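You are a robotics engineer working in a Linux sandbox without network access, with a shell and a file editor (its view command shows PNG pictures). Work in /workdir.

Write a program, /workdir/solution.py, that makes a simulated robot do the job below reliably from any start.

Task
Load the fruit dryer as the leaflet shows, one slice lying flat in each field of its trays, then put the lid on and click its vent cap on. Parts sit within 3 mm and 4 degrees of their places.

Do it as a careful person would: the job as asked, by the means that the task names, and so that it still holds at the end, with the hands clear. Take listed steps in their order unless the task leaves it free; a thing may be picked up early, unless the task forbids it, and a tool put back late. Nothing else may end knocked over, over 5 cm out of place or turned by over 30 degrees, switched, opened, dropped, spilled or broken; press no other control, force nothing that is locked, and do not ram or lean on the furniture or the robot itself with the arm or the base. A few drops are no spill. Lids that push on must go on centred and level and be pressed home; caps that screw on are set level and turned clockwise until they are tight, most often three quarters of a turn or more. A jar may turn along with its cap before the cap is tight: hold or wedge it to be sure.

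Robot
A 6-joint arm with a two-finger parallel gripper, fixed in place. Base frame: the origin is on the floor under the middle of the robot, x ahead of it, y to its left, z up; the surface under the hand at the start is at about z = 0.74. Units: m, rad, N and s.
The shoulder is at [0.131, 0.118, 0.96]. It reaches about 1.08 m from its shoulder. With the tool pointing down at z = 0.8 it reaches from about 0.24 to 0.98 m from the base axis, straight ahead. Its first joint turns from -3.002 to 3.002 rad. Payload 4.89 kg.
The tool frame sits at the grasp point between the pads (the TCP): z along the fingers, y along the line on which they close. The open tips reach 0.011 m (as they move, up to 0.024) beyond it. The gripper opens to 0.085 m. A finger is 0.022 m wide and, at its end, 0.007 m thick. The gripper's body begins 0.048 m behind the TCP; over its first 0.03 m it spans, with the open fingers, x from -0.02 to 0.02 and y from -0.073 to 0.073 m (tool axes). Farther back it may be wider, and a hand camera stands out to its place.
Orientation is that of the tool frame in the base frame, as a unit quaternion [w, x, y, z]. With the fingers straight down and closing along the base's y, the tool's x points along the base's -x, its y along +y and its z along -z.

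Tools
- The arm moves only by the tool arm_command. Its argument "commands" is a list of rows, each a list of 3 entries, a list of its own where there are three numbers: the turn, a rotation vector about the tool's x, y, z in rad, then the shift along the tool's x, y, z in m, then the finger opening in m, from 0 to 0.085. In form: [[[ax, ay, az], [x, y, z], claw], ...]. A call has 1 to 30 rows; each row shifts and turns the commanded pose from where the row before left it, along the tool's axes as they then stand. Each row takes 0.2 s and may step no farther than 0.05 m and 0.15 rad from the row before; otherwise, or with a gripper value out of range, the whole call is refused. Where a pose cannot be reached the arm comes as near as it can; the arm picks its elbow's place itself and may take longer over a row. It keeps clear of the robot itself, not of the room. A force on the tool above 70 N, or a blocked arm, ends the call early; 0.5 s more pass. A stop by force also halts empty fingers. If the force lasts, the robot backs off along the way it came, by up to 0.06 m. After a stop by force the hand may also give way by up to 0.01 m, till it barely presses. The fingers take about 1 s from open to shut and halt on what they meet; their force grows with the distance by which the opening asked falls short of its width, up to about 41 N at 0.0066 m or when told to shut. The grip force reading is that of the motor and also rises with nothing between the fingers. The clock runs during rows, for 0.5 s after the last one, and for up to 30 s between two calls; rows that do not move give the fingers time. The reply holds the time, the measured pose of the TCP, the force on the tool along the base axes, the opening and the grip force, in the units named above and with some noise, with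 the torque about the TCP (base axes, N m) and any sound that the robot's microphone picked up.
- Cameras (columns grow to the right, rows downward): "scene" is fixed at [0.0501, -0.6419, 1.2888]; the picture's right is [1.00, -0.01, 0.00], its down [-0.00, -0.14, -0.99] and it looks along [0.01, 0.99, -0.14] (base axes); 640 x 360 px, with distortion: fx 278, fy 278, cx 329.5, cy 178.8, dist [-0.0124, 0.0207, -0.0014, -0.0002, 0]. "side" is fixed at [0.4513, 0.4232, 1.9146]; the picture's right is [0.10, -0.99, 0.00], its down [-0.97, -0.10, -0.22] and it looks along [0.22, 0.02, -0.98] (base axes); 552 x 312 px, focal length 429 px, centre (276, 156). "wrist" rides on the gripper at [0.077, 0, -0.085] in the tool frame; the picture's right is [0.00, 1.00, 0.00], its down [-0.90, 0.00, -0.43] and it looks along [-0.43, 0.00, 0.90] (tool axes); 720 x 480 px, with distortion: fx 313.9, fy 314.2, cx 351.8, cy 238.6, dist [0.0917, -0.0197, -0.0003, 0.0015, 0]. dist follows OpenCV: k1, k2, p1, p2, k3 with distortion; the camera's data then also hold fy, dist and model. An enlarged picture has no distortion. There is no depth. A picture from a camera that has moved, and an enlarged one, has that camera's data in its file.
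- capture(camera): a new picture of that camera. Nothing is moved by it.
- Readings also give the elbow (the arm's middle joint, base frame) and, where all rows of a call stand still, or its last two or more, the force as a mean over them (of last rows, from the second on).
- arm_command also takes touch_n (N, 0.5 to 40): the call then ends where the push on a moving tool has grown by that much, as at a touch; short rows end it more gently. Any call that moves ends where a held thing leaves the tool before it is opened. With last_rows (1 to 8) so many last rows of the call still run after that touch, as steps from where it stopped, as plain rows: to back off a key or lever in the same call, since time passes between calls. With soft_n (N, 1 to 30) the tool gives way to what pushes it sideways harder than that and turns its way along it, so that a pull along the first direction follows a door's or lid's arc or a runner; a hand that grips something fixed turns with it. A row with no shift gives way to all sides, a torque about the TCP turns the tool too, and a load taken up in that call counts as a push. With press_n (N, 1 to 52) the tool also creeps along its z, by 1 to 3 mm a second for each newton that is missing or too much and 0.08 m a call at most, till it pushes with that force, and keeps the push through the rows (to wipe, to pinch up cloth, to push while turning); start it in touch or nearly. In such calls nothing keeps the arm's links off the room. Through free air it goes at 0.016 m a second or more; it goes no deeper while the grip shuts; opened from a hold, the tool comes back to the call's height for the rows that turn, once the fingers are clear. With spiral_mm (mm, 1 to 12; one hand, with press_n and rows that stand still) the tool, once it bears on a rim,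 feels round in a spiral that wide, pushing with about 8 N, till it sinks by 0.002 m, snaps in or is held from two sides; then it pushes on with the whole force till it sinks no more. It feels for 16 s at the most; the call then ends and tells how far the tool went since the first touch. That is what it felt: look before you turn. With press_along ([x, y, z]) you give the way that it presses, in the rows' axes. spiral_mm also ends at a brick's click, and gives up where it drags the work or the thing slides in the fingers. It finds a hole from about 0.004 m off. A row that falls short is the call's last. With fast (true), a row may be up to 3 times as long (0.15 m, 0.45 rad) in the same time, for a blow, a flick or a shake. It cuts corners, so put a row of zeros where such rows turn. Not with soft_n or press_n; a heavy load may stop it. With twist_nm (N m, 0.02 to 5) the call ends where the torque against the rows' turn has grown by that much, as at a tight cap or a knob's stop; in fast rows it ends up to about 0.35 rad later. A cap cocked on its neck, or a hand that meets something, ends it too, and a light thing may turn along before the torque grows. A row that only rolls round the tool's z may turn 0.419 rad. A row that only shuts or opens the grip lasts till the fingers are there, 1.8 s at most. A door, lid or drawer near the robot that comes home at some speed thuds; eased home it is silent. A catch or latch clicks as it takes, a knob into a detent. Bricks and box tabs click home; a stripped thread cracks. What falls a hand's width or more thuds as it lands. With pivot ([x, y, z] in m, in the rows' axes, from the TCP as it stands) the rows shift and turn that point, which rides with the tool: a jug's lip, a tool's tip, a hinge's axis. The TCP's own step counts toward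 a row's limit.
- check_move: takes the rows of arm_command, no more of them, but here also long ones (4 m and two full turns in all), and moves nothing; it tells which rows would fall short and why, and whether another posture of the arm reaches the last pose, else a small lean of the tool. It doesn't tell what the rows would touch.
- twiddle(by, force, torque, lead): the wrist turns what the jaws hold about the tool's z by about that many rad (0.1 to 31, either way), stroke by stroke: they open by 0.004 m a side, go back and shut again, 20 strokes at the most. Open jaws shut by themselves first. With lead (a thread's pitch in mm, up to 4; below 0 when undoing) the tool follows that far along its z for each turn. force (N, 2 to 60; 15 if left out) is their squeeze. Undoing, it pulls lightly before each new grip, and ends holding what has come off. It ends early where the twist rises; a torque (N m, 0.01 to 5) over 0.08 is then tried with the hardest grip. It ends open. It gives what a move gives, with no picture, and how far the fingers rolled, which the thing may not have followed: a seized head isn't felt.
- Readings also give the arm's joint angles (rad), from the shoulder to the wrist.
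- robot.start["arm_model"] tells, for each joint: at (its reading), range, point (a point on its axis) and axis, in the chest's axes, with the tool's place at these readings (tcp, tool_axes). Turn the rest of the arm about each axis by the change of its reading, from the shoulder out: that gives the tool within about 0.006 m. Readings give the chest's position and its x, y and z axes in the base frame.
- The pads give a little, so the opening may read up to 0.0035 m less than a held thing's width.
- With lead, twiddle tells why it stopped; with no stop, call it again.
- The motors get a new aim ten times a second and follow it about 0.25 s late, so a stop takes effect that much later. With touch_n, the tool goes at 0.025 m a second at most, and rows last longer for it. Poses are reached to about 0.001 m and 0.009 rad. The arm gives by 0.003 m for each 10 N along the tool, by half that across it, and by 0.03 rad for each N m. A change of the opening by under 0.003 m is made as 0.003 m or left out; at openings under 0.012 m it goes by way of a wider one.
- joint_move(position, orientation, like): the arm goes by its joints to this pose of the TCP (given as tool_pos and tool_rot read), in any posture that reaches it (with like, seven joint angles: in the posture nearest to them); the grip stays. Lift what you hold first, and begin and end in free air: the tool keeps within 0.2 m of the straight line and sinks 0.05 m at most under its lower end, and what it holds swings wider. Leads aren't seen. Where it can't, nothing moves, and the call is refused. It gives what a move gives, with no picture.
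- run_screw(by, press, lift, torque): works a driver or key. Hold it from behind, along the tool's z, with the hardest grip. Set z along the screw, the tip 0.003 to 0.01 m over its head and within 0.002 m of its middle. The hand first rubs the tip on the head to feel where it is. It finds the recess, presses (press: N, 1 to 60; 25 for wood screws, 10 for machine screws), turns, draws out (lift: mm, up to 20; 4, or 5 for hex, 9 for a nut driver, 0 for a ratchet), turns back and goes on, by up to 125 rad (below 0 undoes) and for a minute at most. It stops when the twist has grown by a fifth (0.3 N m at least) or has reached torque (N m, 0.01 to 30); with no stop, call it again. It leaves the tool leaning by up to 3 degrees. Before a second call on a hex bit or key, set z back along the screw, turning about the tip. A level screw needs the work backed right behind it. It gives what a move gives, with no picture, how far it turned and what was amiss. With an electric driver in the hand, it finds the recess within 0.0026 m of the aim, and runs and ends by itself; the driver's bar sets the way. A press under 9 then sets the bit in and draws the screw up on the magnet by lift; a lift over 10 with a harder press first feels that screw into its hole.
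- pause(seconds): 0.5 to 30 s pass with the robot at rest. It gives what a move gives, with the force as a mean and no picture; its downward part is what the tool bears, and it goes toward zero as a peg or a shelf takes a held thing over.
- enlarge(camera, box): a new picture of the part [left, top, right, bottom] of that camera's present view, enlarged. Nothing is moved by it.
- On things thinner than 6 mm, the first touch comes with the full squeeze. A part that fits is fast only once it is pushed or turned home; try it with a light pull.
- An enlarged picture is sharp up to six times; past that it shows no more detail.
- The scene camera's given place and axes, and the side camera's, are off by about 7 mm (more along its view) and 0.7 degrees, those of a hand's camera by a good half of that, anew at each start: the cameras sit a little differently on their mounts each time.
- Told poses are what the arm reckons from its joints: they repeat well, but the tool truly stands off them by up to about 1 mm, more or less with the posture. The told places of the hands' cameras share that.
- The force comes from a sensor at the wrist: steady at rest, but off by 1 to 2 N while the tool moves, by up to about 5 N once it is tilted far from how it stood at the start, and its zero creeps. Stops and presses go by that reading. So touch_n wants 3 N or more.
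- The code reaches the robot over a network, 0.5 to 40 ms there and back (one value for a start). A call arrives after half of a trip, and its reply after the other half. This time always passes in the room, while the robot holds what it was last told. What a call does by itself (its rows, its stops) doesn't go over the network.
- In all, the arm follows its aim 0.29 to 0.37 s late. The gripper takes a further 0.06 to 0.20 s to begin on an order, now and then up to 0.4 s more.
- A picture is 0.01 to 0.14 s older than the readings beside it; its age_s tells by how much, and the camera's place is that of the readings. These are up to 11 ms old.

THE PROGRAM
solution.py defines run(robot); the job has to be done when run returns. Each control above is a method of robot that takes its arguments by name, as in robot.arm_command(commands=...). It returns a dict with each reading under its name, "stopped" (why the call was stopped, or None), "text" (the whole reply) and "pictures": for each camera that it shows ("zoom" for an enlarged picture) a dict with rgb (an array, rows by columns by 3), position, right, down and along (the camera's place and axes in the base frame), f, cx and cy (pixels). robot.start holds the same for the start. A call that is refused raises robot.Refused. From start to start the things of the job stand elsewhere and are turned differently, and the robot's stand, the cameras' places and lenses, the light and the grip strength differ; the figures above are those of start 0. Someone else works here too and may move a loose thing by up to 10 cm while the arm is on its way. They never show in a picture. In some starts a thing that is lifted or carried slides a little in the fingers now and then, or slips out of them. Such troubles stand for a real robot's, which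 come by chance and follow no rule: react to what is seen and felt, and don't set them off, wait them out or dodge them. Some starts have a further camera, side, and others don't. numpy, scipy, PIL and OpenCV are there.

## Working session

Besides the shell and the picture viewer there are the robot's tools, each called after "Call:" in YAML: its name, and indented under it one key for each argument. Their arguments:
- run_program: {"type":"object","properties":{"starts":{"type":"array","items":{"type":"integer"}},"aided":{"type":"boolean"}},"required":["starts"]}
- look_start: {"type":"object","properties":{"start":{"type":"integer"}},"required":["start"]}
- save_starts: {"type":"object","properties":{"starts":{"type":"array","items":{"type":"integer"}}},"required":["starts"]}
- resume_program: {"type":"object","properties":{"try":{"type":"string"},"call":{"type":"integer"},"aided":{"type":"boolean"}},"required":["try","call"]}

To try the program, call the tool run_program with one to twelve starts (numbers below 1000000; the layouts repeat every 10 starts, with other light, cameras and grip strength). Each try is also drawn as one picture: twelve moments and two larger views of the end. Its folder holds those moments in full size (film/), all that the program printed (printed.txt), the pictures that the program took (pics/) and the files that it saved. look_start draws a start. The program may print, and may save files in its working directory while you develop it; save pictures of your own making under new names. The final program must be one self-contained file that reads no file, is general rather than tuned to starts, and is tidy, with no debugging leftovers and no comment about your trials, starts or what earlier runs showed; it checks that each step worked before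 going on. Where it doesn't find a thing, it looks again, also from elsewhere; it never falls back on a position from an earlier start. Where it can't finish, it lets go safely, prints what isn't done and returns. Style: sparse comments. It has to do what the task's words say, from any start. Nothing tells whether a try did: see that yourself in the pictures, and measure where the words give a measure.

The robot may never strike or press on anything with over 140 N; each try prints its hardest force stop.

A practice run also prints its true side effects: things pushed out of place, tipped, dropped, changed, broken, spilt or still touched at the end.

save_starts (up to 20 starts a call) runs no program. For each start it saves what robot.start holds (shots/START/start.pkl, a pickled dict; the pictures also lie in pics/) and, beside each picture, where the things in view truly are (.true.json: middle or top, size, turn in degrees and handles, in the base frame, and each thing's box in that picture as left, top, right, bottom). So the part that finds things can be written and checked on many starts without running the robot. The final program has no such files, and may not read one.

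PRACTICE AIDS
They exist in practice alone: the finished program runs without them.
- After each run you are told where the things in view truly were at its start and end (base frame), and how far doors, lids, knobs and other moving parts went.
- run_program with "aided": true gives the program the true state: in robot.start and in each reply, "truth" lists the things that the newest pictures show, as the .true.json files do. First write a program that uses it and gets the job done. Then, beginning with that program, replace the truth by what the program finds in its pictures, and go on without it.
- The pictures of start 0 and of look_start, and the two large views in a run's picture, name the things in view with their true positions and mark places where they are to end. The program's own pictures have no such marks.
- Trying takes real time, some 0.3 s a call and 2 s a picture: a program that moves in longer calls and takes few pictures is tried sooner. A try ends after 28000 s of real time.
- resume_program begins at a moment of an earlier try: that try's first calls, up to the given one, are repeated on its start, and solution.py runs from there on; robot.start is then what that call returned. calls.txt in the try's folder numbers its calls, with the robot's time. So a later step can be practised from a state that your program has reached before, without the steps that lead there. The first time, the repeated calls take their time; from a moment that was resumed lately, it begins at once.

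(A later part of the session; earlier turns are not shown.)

```bash
cd /workdir; ls; wc -l src/*; cat src/a_geo.py src/b_vis.py
```

```text
bt.py
build.py
c0.npy
core.py
dbg.py
dbg_survey.py
dev.py
dv.py
ed.py
hh.py
hh2.py
hl.py
lg.py
lib0.py
mont.py
pics
pics.py
res.py
runs
sg.py
shots
solution.py
src
src_v1
start0
t1.py
t10.py
t11.py
t12.py
t13.py
t14.py
t15.py
t16.py
t17.py
t18.py
t19.py
t2.py
t20.py
t21.py
t22.py
t23.py
t24.py
t25.py
t3.py
t4.py
t5.py
t6.py
t7.py
t8.py
t9.py
tr.py
v
x_cap.py
x_drop.py
x_end.py
x_grip.py
  217 src/a_geo.py
  344 src/b_vis.py
  110 src/c_arm.py
   58 src/d_things.py
  145 src/e_hunt.py
  239 src/f_bench.py
  545 src/g_job.py
 1658 total
"""Loads the fruit dryer as its leaflet shows, by the hand camera and by touch.

A part's frame lies in the middle of its underside, x along its long side.
The dryer's y points away from its knob. Poses are 4 x 4 matrices.
"""
from collections import Counter, namedtuple
from copy import copy
from itertools import groupby, product

import cv2
import numpy as np
from scipy.ndimage import gaussian_filter1d
from scipy.spatial.transform import Rotation

HALF_LENGTH, HALF_WIDTH = 0.118, 0.082
BASE_HEIGHT, TRAY_PITCH, LIP = 0.058, 0.028, 0.005
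FLOOR, RIB_TOP, SPINE_TOP = 0.009, 0.014, 0.026
RIB_AT, SLAT_PITCH, SPINE_WIDTH, WALL_WIDTH = 0.037, 0.00925, 0.005, 0.007
FRAME_TOP, GLASS_TOP, NECK_TOP, NECK_RADIUS, NECK_BORE = 0.016, 0.018, 0.036, 0.014, 0.011
CAP_RADIUS, CAP_HEIGHT = 0.019, 0.020
BOARD_HEIGHT, SLICE_HEIGHT = 0.012, 0.010
SLICE_RADIUS = {'pineapple': 0.029, 'orange': 0.028, 'kiwi': 0.023}

BACK_ROW = [(x, 0.039) for x in (-0.074, 0.0, 0.074)]
FRONT_ROW = [(x, -0.039) for x in (-0.074, 0.0, 0.074)]
LEAFLET = [
    dict.fromkeys(BACK_ROW + FRONT_ROW, 'pineapple'),
    {**dict.fromkeys(BACK_ROW, 'orange'), **dict.fromkeys(FRONT_ROW, 'kiwi')},
]

OPEN = 0.085
UP = np.array([0.0, 0.0, 1.0])


class Mishap(Exception):
    """A step went wrong; it may be tried again after a new look."""


# ---------------------------------------------------------------- geometry

def frame(position, rotation=np.eye(3)):
    pose = np.eye(4)
    pose[:3, :3], pose[:3, 3] = rotation, position
    return pose


def turn(vector):
    return cv2.Rodrigues(np.asarray(vector, float))[0]


def turn_vector(rotation):
    return Rotation.from_matrix(rotation).as_rotvec()


def level(position, yaw=0.0):
    return frame(position, turn(yaw * UP))


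def carry(pose, points):
    return np.asarray(points) @ pose[:3, :3].T + pose[:3, 3]


def carry_all(poses, points):
    return np.einsum('nij,mj->nmi', poses[:, :3, :3], points, optimize=True) + poses[:, None, :3, 3]


def shifted(pose, shift):
    return frame(pose[:3, 3] + shift, pose[:3, :3])


def altered(pose, change):
    return frame(pose[:3, 3] + change[:3], turn(change[3:6]) @ pose[:3, :3])


def change_to(goal, pose):
    return np.r_[goal[:3, 3] - pose[:3, 3], turn_vector(goal[:3, :3] @ pose[:3, :3].T)]


def raised(pose, height):
    return shifted(pose, height * UP)


def at_height(pose, z):
    return raised(pose, z - pose[2, 3])


def heading(angle):
    return np.array([np.cos(angle), np.sin(angle), 0.0])


def wrap(angle, period=2 * np.pi):
    return (angle + period / 2) % period - period / 2


def yaw_of(pose):
    return np.arctan2(pose[1, 0], pose[0, 0])


def bearing_of(pose):
    return np.arctan2(pose[1, 3], pose[0, 3])


def tilt_of(pose):
    return np.arccos(np.clip(pose[2, 2], -1, 1))


def apart(a, b):
    return np.hypot(*(a[:2, 3] - b[:2, 3]))


def alike(pose, other):
    """Of the two ways to read a half-turn symmetric part, the one nearer to other."""
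    return pose if pose[:3, 0] @ other[:3, 0] >= 0 else pose @ level((0, 0, 0), np.pi)


def rings(radii, heights, count=24):
    return np.array([r * heading(a) + z * UP for z in heights for r in radii
                     for a in np.arange(count) * 2 * np.pi / count])


def pointing(yaw, lean=0.0):
    """Fingers down, the camera looking along yaw, the tips leaning that way too."""
    return turn(yaw * UP) @ turn([0, -lean, 0]) @ np.diag([-1.0, 1.0, -1.0])


def tip_length(width):
    return np.interp(width, [0.007, 0.025, 0.0464, 0.0585, 0.0665, 0.085],
                     [0.0235, 0.0232, 0.021, 0.0189, 0.0168, 0.0102])


def hand_hulls(width):
    """Convex pieces of the fingers and the palm, in the tool frame."""
    inner, tip = width / 2, tip_length(width)
    pieces = [
        [(0.011, inner, inner + 0.0065, tip), (0.011, inner, inner + 0.0065, tip - 0.038)],
        [(0.0075, inner, inner + 0.012, tip - 0.004), (0.0075, inner, inner + 0.014, tip - 0.036)],
        [(0.019, inner - 0.001, inner + 0.016, tip - 0.038),
         (0.019, inner - 0.004, inner + 0.037, tip - 0.048),
         (0.019, 0.008, 0.066 + inner / 6, -0.075)],
        [(0.030, 0.0, 0.036, -0.066), (0.038, 0.0, 0.066, -0.1)],
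    ]
    return [np.array([(sx * x, side * y, z) for x, near, far, z in piece
                      for y in (near, far) for sx in (-1, 1)])
            for piece in pieces for side in (-1, 1)]


def hand_points(width):
    camera = np.array(list(product((0.05, 0.105), (-0.025, 0.025), (-0.065, -0.12))))
    points = []
    for hull in hand_hulls(width) + [camera]:
        first, second = np.triu_indices(len(hull))
        points += [hull[first] + share * (hull[second] - hull[first]) for share in (0, 1 / 3, 2 / 3)]
    return np.unique(np.vstack(points).round(4), axis=0)


Block = namedtuple('Block', 'pose half_x half_y height corner', defaults=[0.0])


def clearance(points, blocks):
    """The least distance from the points to the blocks; negative inside one."""
    least = np.inf
    for block in blocks:
        local = carry(np.linalg.inv(block.pose), points)
        out = np.abs(local[:, :2]) - (block.half_x, block.half_y) + block.corner
        beside = np.hypot(*np.maximum(out, 0).T) + np.minimum(out.max(1), 0) - block.corner
        least = min(least, np.maximum(beside, local[:, 2] - block.height).min())
    return least


def part_block(pose, height):
    return Block(pose, HALF_LENGTH, HALF_WIDTH, height, 0.008)


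def round_block(pose, radius, height):
    return Block(pose, radius, radius, height, radius)


def tray_blocks(pose):
    rim, wall = TRAY_PITCH + LIP, WALL_WIDTH / 2
    blocks = [part_block(pose, FLOOR), Block(pose, HALF_LENGTH, SPINE_WIDTH / 2, SPINE_TOP)]
    for side in (-1, 1):
        blocks += [Block(pose @ level((side * (HALF_LENGTH - wall), 0, 0)), wall, HALF_WIDTH, rim),
                   Block(pose @ level((0, side * (HALF_WIDTH - wall), 0)), HALF_LENGTH, wall, rim),
                   Block(pose @ level((side * RIB_AT, 0, 0)), 0.0015, HALF_WIDTH, RIB_TOP)]
    return blocks


def top_of(block):
    return block.pose[2, 3] + block.height


class Relief:
    """A map of the heights of the table and of the blocks on it, each widened by a margin."""

    CELL, CELLS = 0.002, 1500

    def __init__(self, table, blocks, margin=0.0):
        self.map = np.full((self.CELLS, self.CELLS), table, np.float32)
        ways = rings([1.0], [0.0], 32) @ turn(0.1 * UP)
        for block in sorted(blocks, key=top_of):
            corners = np.sign(ways) * (block.half_x - block.corner, block.half_y - block.corner, 0)
            rim = carry(block.pose, corners + (block.corner + margin) * ways)
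            cv2.fillConvexPoly(self.map, self.cells(rim), float(top_of(block)))

    def cells(self, points):
        return np.clip(points[..., :2] / self.CELL + self.CELLS / 2 + 0.5, 0, self.CELLS - 1).astype(np.int32)

    def depth(self, points):
        """How far the points lie under the surface."""
        cells = self.cells(points)
        return self.map[cells[..., 1], cells[..., 0]] - points[..., 2]

    def hides(self, points, eye):
        sight = (eye - points) / np.maximum(eye[2] - points[..., 2:], 0.1)
        return np.any([self.depth(points + rise * sight) > 0 for rise in (0.012, 0.03, 0.06)], axis=0)


# ---------------------------------------------------------------- the parts' edges

# An edge's cue is how the Lab colour changes across it, outward; ANY takes any change.
LIGHTER, DARKER, ANY = (1, 0, 0), (-1, 0, 0), (0, 0, 0)
ALWAYS, FACING, AVERTED = (-9, 9), (0.1, 9), (-9, 0.1)


def edges(points, normals, z, cue, slant=ALWAYS, reach=1.0):
    """Rows of point, normal, cue, the slants of view that show it, and its search limit."""
    return np.array([[*point, z, *normal, 0, *cue, *slant, reach]
                     for point, normal in zip(points, normals)], float)


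def bar(axis, at, side, half, z, cue, step=0.005, **options):
    along = np.linspace(-half, half, int(2 * half / step) + 1)
    order = slice(None, None, -1 if axis else 1)
    return edges([(at, t)[order] for t in along], [(side, 0)[order]] * len(along), z, cue, **options)


def outline(inset, z, cue, **options):
    half = (HALF_LENGTH - inset, HALF_WIDTH - inset)
    return np.vstack([bar(axis, side * half[axis], side, half[1 - axis] - 0.009, z, cue, 0.003, **options)
                      for axis in (0, 1) for side in (-1, 1)])


def circle(radius, z, cue, count=60, **options):
    normals = np.array([heading(a)[:2] for a in np.arange(count) * 2 * np.pi / count])
    return edges(radius * normals, normals, z, cue, **options)


GRILLE = np.vstack([circle(r, BASE_HEIGHT, ANY) for r in np.arange(0.008, 0.056, 0.002)])
BASE = np.vstack(
    [outline(0.010, BASE_HEIGHT, DARKER, slant=(-9, 0.45)),
     outline(0.007, BASE_HEIGHT + LIP, DARKER, slant=(0.75, 9))]
    + [circle(r + step, BASE_HEIGHT + 0.0005, cue, 40, reach=0.0035)
       for r in (0.028, 0.044, 0.052) for step, cue in ((0, DARKER), (0.004, LIGHTER))])
TRAY_RIM = np.vstack([outline(WALL_WIDTH, TRAY_PITCH + LIP, LIGHTER),
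                      outline(0, TRAY_PITCH, DARKER, slant=(-0.9, 0.03))])
TRAY = np.vstack(
    [TRAY_RIM, outline(0, 0, DARKER, slant=(0.03, 9), reach=0.02)]
    + [bar(0, k * SLAT_PITCH + side * 0.0023, side, 0.06, FLOOR, DARKER, 0.017, slant=(-9, 0.2), reach=0.02)
       for k in range(-11, 12) if abs(k) != 4 for side in (-1, 1)]
    + [bar(1, side * SPINE_WIDTH / 2, side, 0.1, SPINE_TOP, ANY, slant=AVERTED, reach=0.003) for side in (-1, 1)])
TRAY_ENDS = TRAY_RIM[TRAY_RIM[:, 3] != 0]
RIB_FEET = np.array(list(product((-RIB_AT, RIB_AT), np.outer((-1, 1), np.linspace(0.012, 0.065, 12)).flat, [FLOOR])))
LID_FRAME = np.vstack([outline(0, FRAME_TOP, (0, 0.3, 1)), outline(0.005, FRAME_TOP, (0, -0.3, -1))])
NECK = np.vstack([circle(NECK_BORE, NECK_TOP, LIGHTER, 90, slant=AVERTED),
                  circle(NECK_BORE, NECK_TOP, ANY, 45, slant=FACING, reach=0.02),
                  circle(NECK_RADIUS, NECK_TOP, ANY, 45, slant=AVERTED, reach=0.003)])
LID = np.vstack([NECK, outline(0, FRAME_TOP, ANY, slant=(-9, 0.03)), outline(0, 0, ANY, slant=(0.03, 9)),
                 outline(0.005, FRAME_TOP, ANY, slant=(-0.1, 9), reach=0.02),
                 outline(0.003, 0, ANY, slant=(-9, -0.2), reach=0.02)])
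CAP = np.vstack([circle(CAP_RADIUS, CAP_HEIGHT, (0, 1, 0.3), slant=(-9, 0)),
                 circle(CAP_RADIUS, 0, (0, 1, 0.3), slant=(0, 9))])
SLICE_OUTLINES = {fruit: circle(SLICE_RADIUS[fruit], SLICE_HEIGHT, cue) for fruit, cue in
                  (('pineapple', (0, 0, -1)), ('orange', (0, -0.7, -0.7)), ('kiwi', (0, 0.7, -0.7)))}
SLICES = {
    'pineapple': np.vstack([circle(0.0287, SLICE_HEIGHT, (0, 0, -1), slant=AVERTED),
                            circle(0.009, SLICE_HEIGHT, (0.9, 0, 0.4), 36),
                            circle(0.0283, 0, (0, 0, -1), slant=(0.42, 9), reach=0.02)]),
    'orange': np.vstack([circle(0.0233, SLICE_HEIGHT, (0.6, -0.6, -0.5)),
                         circle(0.0263, SLICE_HEIGHT, (-0.8, 0.6, 0), reach=0.02)]),
    'kiwi': np.vstack([circle(0.0224, SLICE_HEIGHT, (0, 1, 0)),
                       circle(0.007, SLICE_HEIGHT, (-0.8, -0.6, 0), 24, reach=0.02)]),
}
# The least and the greatest hue, and the least richness, of a tint.
COLOURS = {'orange': (30, 73, 0.55), 'pineapple': (63, 93, 0.3), 'kiwi': (93, 135, 0.3), 'cap': (140, 220, 0.35)}

# How far a pose may be from its guess: x, y, z, then turns about them.
LYING = np.array([0.02, 0.02, 0.0003, 0.002, 0.002, 0.2])
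LOOSE = np.array([0.02, 0.02, 0.02, 0.2, 0.2, 0.2])


# ---------------------------------------------------------------- vision

def tool_pose(reply):
    w, x, y, z = reply['tool_rot']
    return frame(reply['tool_pos'], Rotation.from_quat([x, y, z, w]).as_matrix())


def camera_pose(picture):
    axes = np.column_stack([picture[name] for name in ('right', 'down', 'along')])
    return frame(picture['position'], Rotation.from_matrix(axes).as_matrix())


class View:
    """One picture of the hand camera."""

    def __init__(self, reply, mount, balance):
        picture = reply['pictures']['wrist']
        self.tool, self.told = tool_pose(reply), camera_pose(picture)
        self.pose = self.told @ mount
        self.focal = np.array([picture['f'], picture.get('fy', picture['f'])])
        self.centre = np.array([picture['cx'], picture['cy']])
        self.dist = picture.get('dist', np.zeros(5))
        rgb = picture['rgb'].astype(np.float32) * np.float32(balance)
        self.clear = np.zeros(rgb.shape[:2], np.uint8)
        self.clear[3:-3, 3:-3] = 1
        for hull in hand_hulls(reply['width']):
            self.hide(carry(self.tool, hull))
        self.rgb = rgb * np.float32(0.6 / max(np.percentile(rgb[self.clear > 0].mean(1), 85), 1))
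        self.lab = cv2.cvtColor(np.clip(self.rgb, 0, 1), cv2.COLOR_RGB2Lab)
        smooth = cv2.GaussianBlur(self.lab, (0, 0), 0.8)
        self.slopes = [cv2.Sobel(smooth, cv2.CV_32F, dx, 1 - dx, scale=1 / 8) for dx in (1, 0)]

    def project(self, points, pose=None):
        pose = self.pose if pose is None else pose
        local = (points - pose[:3, 3]) @ pose[:3, :3]
        x, y = np.moveaxis(local[..., :2] / np.maximum(local[..., 2:], 1e-3), -1, 0)
        k1, k2, p1, p2, k3 = self.dist
        r2 = np.minimum(x * x + y * y, 2.5)
        gain = 1 + r2 * (k1 + r2 * (k2 + r2 * k3))
        bent = np.stack([x * gain + 2 * p1 * x * y + p2 * (r2 + 2 * x * x),
                         y * gain + 2 * p2 * x * y + p1 * (r2 + 2 * y * y)], -1)
        return np.clip(bent * self.focal + self.centre, -5000, 5000)

    def coloured(self, kind, share=1.0):
        """Where the picture has the hue of a fruit or of the cap, and that share of its richness."""
        red, yellow = np.moveaxis(tint(cv2.GaussianBlur(self.rgb, (0, 0), 1)), -1, 0)
        least, most, richness = COLOURS[kind]
        hue = np.degrees(np.arctan2(yellow, red)) % 360
        return (hue > least) & (hue < most) & (np.hypot(red, yellow) > share * richness)

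    def without_fruit(self):
        flesh = np.any([self.coloured(fruit) for fruit in SLICES], axis=0).astype(np.uint8)
        flesh = cv2.morphologyEx(flesh, cv2.MORPH_OPEN, np.ones((7, 7)))
        view = copy(self)
        view.clear = self.clear * (1 - cv2.dilate(flesh, np.ones((7, 7))))
        return view

    def hide(self, points):
        first, second = np.triu_indices(len(points))
        pixels = self.project((points[first] + points[second]) / 2)
        hull = cv2.convexHull(pixels.round().astype(np.int32))
        cv2.fillConvexPoly(self.clear, hull, 0)
        cv2.polylines(self.clear, [hull], True, 0, 5)

    @staticmethod
    def sample(image, pixels):
        grid = pixels.astype(np.float32)
        if not grid.size:
            return np.zeros(grid.shape[:-1] + image.shape[2:], image.dtype)
        if grid.ndim == 2:
            return cv2.remap(image, grid[None], None, cv2.INTER_LINEAR)[0]
        return cv2.remap(image, grid, None, cv2.INTER_LINEAR)

    def shows(self, points):
        return self.sample(self.clear, self.project(np.atleast_2d(points))) > 0

    def colour(self, points):
        """The colours at those of the points that are in view."""
        return self.sample(self.rgb, self.project(points))[self.shows(points)]

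    def strips(self, model, pose, reach, count):
        """The strength of an edge along a short line across each visible edge point."""
        model = model[model[:, 11] >= reach]
        points, normals, axis = carry(pose, model[:, :3]), model[:, 3:6] @ pose[:3, :3].T, pose[:3, 2]
        eye = self.pose[:3, 3] - points
        slant = (eye * normals).sum(1) / np.maximum(eye @ axis, 1e-3)
        seen = (slant >= model[:, 9]) & (slant < model[:, 10]) & self.shows(points)
        model, points, normals = model[seen], points[seen], normals[seen]
        pixels = self.project(points)
        along = self.project(points + 1e-3 * np.cross(axis, normals)) - pixels
        along /= np.linalg.norm(along, axis=1, keepdims=True) + 1e-9
        across = along[:, ::-1] * (1, -1)
        scale = ((self.project(points + 1e-3 * normals) - pixels) * across).sum(1) * 1e3
        across *= np.sign(scale)[:, None]
        step = np.maximum(np.abs(scale) * reach, 2) / (count // 2)
        grid = pixels[:, None] + np.outer(step, np.arange(count) - count // 2)[..., None] * across[:, None]
        slope = sum(self.sample(image, grid + shift * along[:, None]) * across[:, None, i:i + 1]
                    for i, image in enumerate(self.slopes) for shift in (-1.5, 0, 1.5)) / 3
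        cue = model[:, None, 6:9]
        strength = np.where(cue.any(2), (slope * cue).sum(2), np.linalg.norm(slope, axis=2))
        return Trace(model, pixels, across), step, strength * self.sample(self.clear, grid)

    def trace(self, model, pose, reach):
        """The edge points found within reach, and the plain ones looked for."""
        line, step, strength = self.strips(model, pose, reach, 21)
        middle = strength[:, 1:-1]
        peak = (middle >= strength[:, :-2]) & (middle > strength[:, 2:]) & (middle > 0.6)
        rank = peak * np.sqrt(np.abs(middle)) * (1 - 0.5 * np.linspace(-0.9, 0.9, 19) ** 2)
        found = np.flatnonzero(rank.any(1))
        best = rank[found].argmax(1) + 1
        before, top, after = (strength[found, best + k] for k in (-1, 0, 1))
        offset = step[found] * (best - 10 + (before - after) / (2 * (before - 2 * top + after)))
        pixels = line.pixels[found] + offset[:, None] * line.across[found]
        return Trace(line.model[found], pixels, line.across[found]), line.model[line.model[:, 11] == 1]

    def misfit(self, trace, pose, camera=None):
        return ((self.project(carry(pose, trace.model[:, :3]), camera) - trace.pixels) * trace.across).sum(1)

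    def plan(self, z, around, span, cell):
        """The picture laid on the plane at height z, and where it shows that plane."""
        steps = np.arange(-int(span / cell) * 2, int(span / cell) * 2) * cell / 2 + cell / 4
        x, y = np.meshgrid(around[0] + steps, around[1] + steps, indexing='ij')
        pixels = self.project(np.dstack([x, y, np.full_like(x, z)]))
        lab, clear = (cv2.resize(self.sample(image, pixels), None, fx=0.5, fy=0.5, interpolation=cv2.INTER_AREA)
                      for image in (self.lab, self.clear))
        return lab, cv2.erode(clear, np.ones((5, 5))), np.array(around[:2]) + steps[0] + cell / 4

    def scan(self, model, z, yaws=(0.0,), around=None, within=0.4, count=4):
        """Level poses at height z where the model's edges fit best, with their scores."""
        cell, top = 0.002, np.median(model[:, 2])
        if around is None:
            around = self.pose[:3, 3] + self.pose[:3, 2] * 0.6 * (self.pose[2, 3] - z)
        half = int(np.hypot(*model[:, :2].T).max() / cell) + 2
        lab, clear, origin = self.plan(z + top, around, within + half * cell, cell)
        lab = cv2.GaussianBlur(lab, (0, 0), 0.6)
        dx, dy = (cv2.Sobel(lab, cv2.CV_32F, 1 - i, i, scale=1 / 8) for i in (1, 0))
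        cue = model[0, 6:9]
        if cue.any():
            first, second = (d @ np.float32(cue) for d in (dx, dy))
            size = np.hypot(first, second) + 1.0
        else:
            first, second = (dx * dx - dy * dy).sum(2), 2 * (dx * dy).sum(2)
            size = (dx * dx + dy * dy).sum(2) + 1.0
        fields = [field * clear / size for field in (first, second)]
        best, best_yaw = np.full(clear.shape, -1.0), np.zeros(clear.shape)
        for yaw in yaws:
            cells = tuple((carry(level((0, 0, 0), yaw), model[:, :3])[:, :2] / cell + half).round().astype(int).T)
            angle = (np.arctan2(model[:, 4], model[:, 3]) + yaw) * (1 if cue.any() else 2)
            sign = np.sign(model[:, 6:9] @ cue) if cue.any() else 1
            score = 0
            for field, part in zip(fields, (np.cos(angle), np.sin(angle))):
                kernel = np.zeros((2 * half + 1,) * 2, np.float32)
                np.add.at(kernel, cells, sign * part / len(model))
                score = score + cv2.filter2D(field, -1, kernel, borderType=cv2.BORDER_CONSTANT)
            best_yaw[score > best] = yaw
            best = np.maximum(best, score)
        best[:half] = best[-half:] = best[:, :half] = best[:, -half:] = -1
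        places = []
        for _ in range(count):
            row, column = np.unravel_index(best.argmax(), best.shape)
            place = (*(origin + cell * np.array([row, column])), z)
            places.append((best[row, column], level(place, best_yaw[row, column])))
            cv2.circle(best, (int(column), int(row)), half // 2, -1, -1)
        return places


Trace = namedtuple('Trace', 'model pixels across')
Fit = namedtuple('Fit', 'pose support spread')


def slopes_of(function, values):
    errors = function(values)
    steps = 1e-6 * np.eye(len(values))
    return errors, np.column_stack([(function(values + step) - errors) / 1e-6 for step in steps])


def search(view, model, guess, leeway, reach):
    """The best of many poses within reach of the guess, by rounds of drawing and picking."""
    line, step, strength = view.strips(model, guess, reach, 61)
    if len(step) < 8:
        return guess
    _, slopes = slopes_of(lambda change: view.misfit(line, altered(guess, change)) / step, np.zeros(6))
    spread = np.minimum(leeway, 18 / (np.abs(slopes).max(0) + 1e-9))
    worth = np.pad(np.maximum(strength, 0) / (np.abs(strength) + 1.5), ((0, 0), (1, 1)))
    random, best = np.random.default_rng(0), np.zeros((1, 6))
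    for blur, scatter in ((2.5, 1.0), (2.0, 0.4), (1.5, 0.2), (1.0, 0.1), (0.7, 0.05)):
        draws = best[random.integers(len(best), size=1200)] + scatter * spread * random.normal(size=(1200, 6))
        draws = np.vstack([best, draws])
        cells = np.clip(draws @ slopes.T + 31.5, 0, 62).astype(int)
        score = gaussian_filter1d(worth, blur)[np.arange(len(step)), cells].mean(1)
        best = draws[np.argsort(0.002 * ((draws / leeway) ** 2).sum(1) - score)[:30]]
    return altered(guess, best[0])


def solve(misfit, values, leeway, softnesses):
    """Least squares in pixels that heeds errors less the more they exceed the softness."""
    for softness in softnesses:
        errors, slopes = slopes_of(misfit, values)
        weighted = slopes.T * min(4.0, 200 / len(errors)) / (1 + (errors / softness) ** 2)
        information = weighted @ slopes + np.diag(leeway ** -2.0)
        values = values - np.linalg.solve(information, weighted @ errors + values / leeway ** 2)
    return values, np.linalg.inv(information)


def fit(view, model, guess, leeway, reach=0.006):
    """The pose near the guess that lays the model's edges on those in the view."""
    change = change_to(search(view, model, guess, leeway, reach) if reach > 0.003 else guess, guess)
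    for reach in (0.003, 0.002, 0.0012):
        trace, sought = view.trace(model, altered(guess, change), reach)
        if min(len(trace.model), len(sought)) < 8:
            return Fit(guess, 0.0, np.inf)
        change, variance = solve(lambda values: view.misfit(trace, altered(guess, values)), change, leeway,
                                 np.maximum(reach * np.array([600, 400, 250, 250]), 0.6))
    pose = altered(guess, change)
    distance = np.linalg.norm(carry(pose, trace.model[:, :3]) - view.pose[:3, 3], axis=1)
    close = np.abs(view.misfit(trace, pose)) < np.maximum(1, 0.0006 * view.focal[0] / distance)
    met = trace.model[close & (trace.model[:, 11] == 1)]
    met, sought = ((rows[:, 3:5] @ [(1, -1, 0, 0), (0, 0, 1, -1)] > 0.7).sum(0) for rows in (met, sought))
    weakest = min(met[sought >= 8] / sought[sought >= 8], default=0)
    return Fit(pose, (2 * met.sum() / sought.sum() + weakest) / 3, np.sqrt(np.linalg.eigvalsh(variance[:2, :2]).max()))


def tint(colours):
    """Logarithms of red over green and of green over blue."""
    return -np.diff(np.log(np.maximum(colours, 0) + 0.02), axis=-1)


def teal(colours):
    """The share of the colours that are those of the knob and the cap."""
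    red, yellow = tint(colours).T
    return ((red < -0.35) & (np.abs(yellow) < 0.3)).sum() / max(len(colours), 30)


def slatted(view, pose):
    """The share of a tray's floor where the slats are lighter than the gaps beside them."""
    slats = np.array([(k * SLAT_PITCH, side * y, FLOOR) for k in range(-10, 11) if abs(k) != 4
                      for y in np.linspace(0.02, 0.06, 5) for side in (-1, 1)])
    slat, left, right = (view.sample(view.lab, view.project(carry(pose, slats + (shift, 0, 0))))[:, 0]
                         for shift in (0, SLAT_PITCH / 2, -SLAT_PITCH / 2))
    shown = view.shows(carry(pose, slats))
    return (shown & (slat > np.maximum(left, right) + 2)).sum() / max(shown.sum(), 150)


def in_step(view, pose):
    """How well a tray's dark ribs and its ends, which unlike the slats do not repeat, fit the view."""
    points = [carry(pose, RIB_FEET + shift) for shift in (0.002 * UP, (SLAT_PITCH, 0, 0), (-SLAT_PITCH, 0, 0))]
    shown = np.all([view.shows(some) for some in points], axis=0)
    rib, left, right = (view.sample(view.lab, view.project(some))[:, 0] for some in points)
    trace, sought = view.trace(TRAY_ENDS, pose, 0.002)
    return ((shown & (rib < 0.85 * np.maximum(left, right))).sum() / max(shown.sum(), 16)
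            + (np.abs(view.misfit(trace, pose)) < 2).sum() / max(len(sought), 30))


def roughness(view, pose):
    """How fast the lightness typically changes within a part's outline."""
    points = carry(pose, list(product(np.linspace(-0.095, 0.095, 24), np.linspace(-0.06, 0.06, 16), [0.008])))
    pixels = view.project(points[view.shows(points)])
    return np.median(np.r_[np.hypot(*(view.sample(image, pixels)[:, 0] for image in view.slopes)), 9])


def has_flesh(view, fruit, pose):
    """Whether the colour there, leaving out glare, is that of the fruit."""
    tints = tint(view.colour(carry(pose, rings((0.013, 0.016, 0.019), [SLICE_HEIGHT]))))
    if len(tints) < 30:
        return False
    richness = np.hypot(*tints.T)
    red, yellow = np.median(tints[richness >= np.median(richness)], axis=0)
    least, most, _ = COLOURS[fruit]
    return np.hypot(red, yellow) > 0.3 and least < np.degrees(np.arctan2(yellow, red)) < most
```

```bash
cd /workdir; cat src/c_arm.py src/d_things.py
```

```text
# ---------------------------------------------------------------- the arm

FIRST_JOINT = np.array([0.06, 0.0, 0.0])
SIDE_STEP, ARM_LENGTH, WRIST_LINK, HAND_LENGTH = 0.1333, 0.805, 0.0997, 0.2422
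ROLL_LIMIT = 2.98
TOUCH = 4.0


class Arm:
    """Straight moves of the tool, with the latest readings."""

    def __init__(self, robot):
        self.robot, self.reply = robot, robot.start
        self.aim, self.opening = self.pose, min(self.width, OPEN)
        self.shoulder = robot.start['chest position'] + FIRST_JOINT

    @property
    def pose(self):
        return tool_pose(self.reply)

    @property
    def width(self):
        return self.reply['width']

    @property
    def felt_slip(self):
        return 'left the tool' in (self.reply['stopped'] or '')

    def posture(self, pose):
        """How far the arm has to stretch for a pose, and how far its last joint rolls."""
        wrist = pose[:3, 3] - HAND_LENGTH * pose[:3, 2] - self.shoulder
        swing = np.arctan2(wrist[1], wrist[0]) - np.arcsin(SIDE_STEP / max(np.hypot(*wrist[:2]), SIDE_STEP))
        side = heading(swing + np.pi / 2)
        link = np.cross(pose[:3, 2], side)
        link /= np.linalg.norm(link)
        stretch = np.linalg.norm(wrist - SIDE_STEP * side - WRIST_LINK * link)
        return stretch, np.arctan2(link @ pose[:3, 1], -link @ pose[:3, 0])

    def reaches(self, *poses):
        return all(0.25 < stretch < ARM_LENGTH and abs(roll) < ROLL_LIMIT
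                   for stretch, roll in map(self.posture, poses))

    def drawn_in(self, pose):
        for _ in range(30):
            if self.posture(pose)[0] > ARM_LENGTH:
                pose = shifted(pose, -0.005 * heading(bearing_of(pose)))
        return pose

    def line(self, start, goal, step):
        """The poses after the start up to the goal, rolling the way that the last joint can go."""
        roll = self.posture(goal)[1] - self.posture(start)[1]
        roll = UP * roll * (abs(roll) > 2)
        change = change_to(goal @ frame((0, 0, 0), turn(-roll)), start)
        angle = np.linalg.norm(change[3:]) + np.linalg.norm(roll)
        count = int(max(np.linalg.norm(change[:3]) / step, angle / 0.14)) + 1
        return [altered(start, change * share) @ frame((0, 0, 0), turn(roll * share))
                for share in np.arange(1, count + 1) / count]

    def move(self, *goals, step=0.045, **options):
        """Goes through the goals, by one length of step or one for each. Tells whether it got there."""
        poses = [self.aim]
        for goal, length in zip(goals, np.broadcast_to(step, len(goals))):
            poses += self.line(poses[-1], goal, length) + [goal] * int(length > 0.02)
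        steps = [np.linalg.inv(before) @ after for before, after in zip(poses, poses[1:])]
        rows = [[turn_vector(s[:3, :3]).tolist(), s[:3, 3].tolist(), float(self.opening)] for s in steps]
        for first in range(0, len(rows), 30):
            self.reply = self.robot.arm_command(commands=rows[first:first + 30], **options)
            if self.reply['stopped']:
                self.aim = self.pose
                return False
        error = change_to(self.pose, goals[-1])
        if np.linalg.norm(error * (1, 1, 1, 0.15, 0.15, 0.15)) > 0.01:
            self.aim = self.pose
            return False
        self.aim = altered(goals[-1], 0.3 * error)
        return True

    def travel(self, goal, height):
        """Up to the height, across, and down to the goal."""
        path = [self.drawn_in(at_height(pose, max(height, pose[2, 3]))) for pose in (self.aim, goal)] + [goal]
        path = [pose for before, pose in zip([self.aim] + path, path)
                if np.abs(change_to(pose, before)).max() > 1e-4]
        if path and not self.move(*path):
            raise Mishap(f'a move was cut short: {self.reply["stopped"] or "out of reach"}')

    def lower(self, goal, beyond=0.0):
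        """Down to the goal, or that far beyond it, until a touch. Tells the height left over."""
        height = self.aim[2, 3] - goal[2, 3]
        stages = [(raised(goal, rise), 0.005) for rise in (height - 0.01, 0.007) if 0.007 <= rise < height]
        goals, steps = zip(*stages, (raised(goal, -beyond), 0.0012 if beyond else 0.002))
        self.move(*goals, step=steps, touch_n=TOUCH)
        return self.pose[2, 3] - goal[2, 3]

    def lift(self, height):
        self.move(self.drawn_in(raised(self.aim, height)), step=0.01 if height < 0.05 else 0.02)

    def feel_in(self, force):
        """Presses down, circling, until what the hand holds sinks onto its seat."""
        self.reply = self.robot.arm_command(commands=[[[0, 0, 0], [0, 0, 0], float(self.opening)]] * 3,
                                            press_n=force, press_along=(-self.pose[2, :3]).tolist(), spiral_mm=4)
        self.aim = self.pose

    def grip(self, *openings):
        self.opening = openings[-1]
        self.reply = self.robot.arm_command(commands=[[[0, 0, 0], [0, 0, 0], float(each)] for each in openings])
        if self.reply['stopped']:
            self.reply = self.robot.pause(seconds=1.0)
            self.aim = self.pose


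# ---------------------------------------------------------------- the loose things

# outline: edges to scan for; edges: to fit; floor and contact: the heights that the finger
# tips stay above and that the pads aim at; thickness: between the pads; play: the gap a side.
Kind = namedtuple('Kind', 'outline edges height radius floor contact thickness play')
KINDS = {
    'tray': Kind(TRAY_RIM, TRAY, TRAY_PITCH + LIP, None, FLOOR + 0.0015, 0.019, SPINE_WIDTH, 0.012),
    'lid': Kind(LID_FRAME, LID, GLASS_TOP, None, GLASS_TOP + 0.0005, 0.028, 2 * NECK_RADIUS, 0.009),
    'cap': Kind(CAP, CAP, CAP_HEIGHT, CAP_RADIUS, 0.0, 0.012, 2 * CAP_RADIUS, 0.009),
    **{fruit: Kind(SLICE_OUTLINES[fruit], SLICES[fruit], SLICE_HEIGHT, radius,
                   0.0012, 0.007, 2 * radius - 0.0028, 0.0075)
       for fruit, radius in SLICE_RADIUS.items()},
}


def blocks_of(kind, pose):
    if kind == 'tray':
        return tray_blocks(pose)
    if kind == 'lid':
        return [part_block(pose, GLASS_TOP), round_block(pose, NECK_RADIUS, NECK_TOP)]
    return [round_block(pose, KINDS[kind].radius, KINDS[kind].height)]


def body_of(kind):
    """Points on those faces of a thing that may come to bear on something."""
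    shape = KINDS[kind]
    if shape.radius:
        return np.vstack([rings([shape.radius], (0, shape.height), 16), rings([shape.radius / 2], [0], 6)])
    return np.array(list(product(np.linspace(-1, 1, 9) * (HALF_LENGTH - 0.002),
                                 np.linspace(-1, 1, 7) * (HALF_WIDTH - 0.002), [0])))


def measure(view, kind, guess, leeway, reach=0.006, squeezed=False):
    """The pose of a thing of this kind near the guess, or None if there is none."""
    if KINDS[kind].radius:
        leeway = leeway * (1, 1, 1, 1, 1, 0.001)
    if kind == 'tray':
        view = view.without_fruit()
    fits = [fit(view, KINDS[kind].edges * np.r_[1, narrowed, [1] * 10], guess, leeway, reach)
            for narrowed in ((0.99, 0.96) if squeezed else (1,))]
    found = max(fits, key=lambda each: each.support)
    if kind == 'tray' and found.support > 0.25:
        slip = max(range(-3, 4), key=lambda k: in_step(view, found.pose @ level((k * SLAT_PITCH, 0, 0))) - 0.2 * bool(k))
        if slip:
            found = fit(view, TRAY, found.pose @ level((slip * SLAT_PITCH, 0, 0)), leeway, 0.003)
        if in_step(view, found.pose) < 0.6:
            return None
        if found.support > 0.3 and slatted(view, found.pose) > 0.85:
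            return found.pose
    if found.support < (0.6 if kind not in SLICES else 0.68 if squeezed else 0.5) or found.spread > 0.003:
        return None
    if kind in SLICES and not has_flesh(view, kind, found.pose):
        return None
    if kind == 'cap' and teal(view.colour(carry(found.pose, rings((0.012, 0.016), [CAP_HEIGHT])))) < 0.4:
        return None
    return found.pose
```

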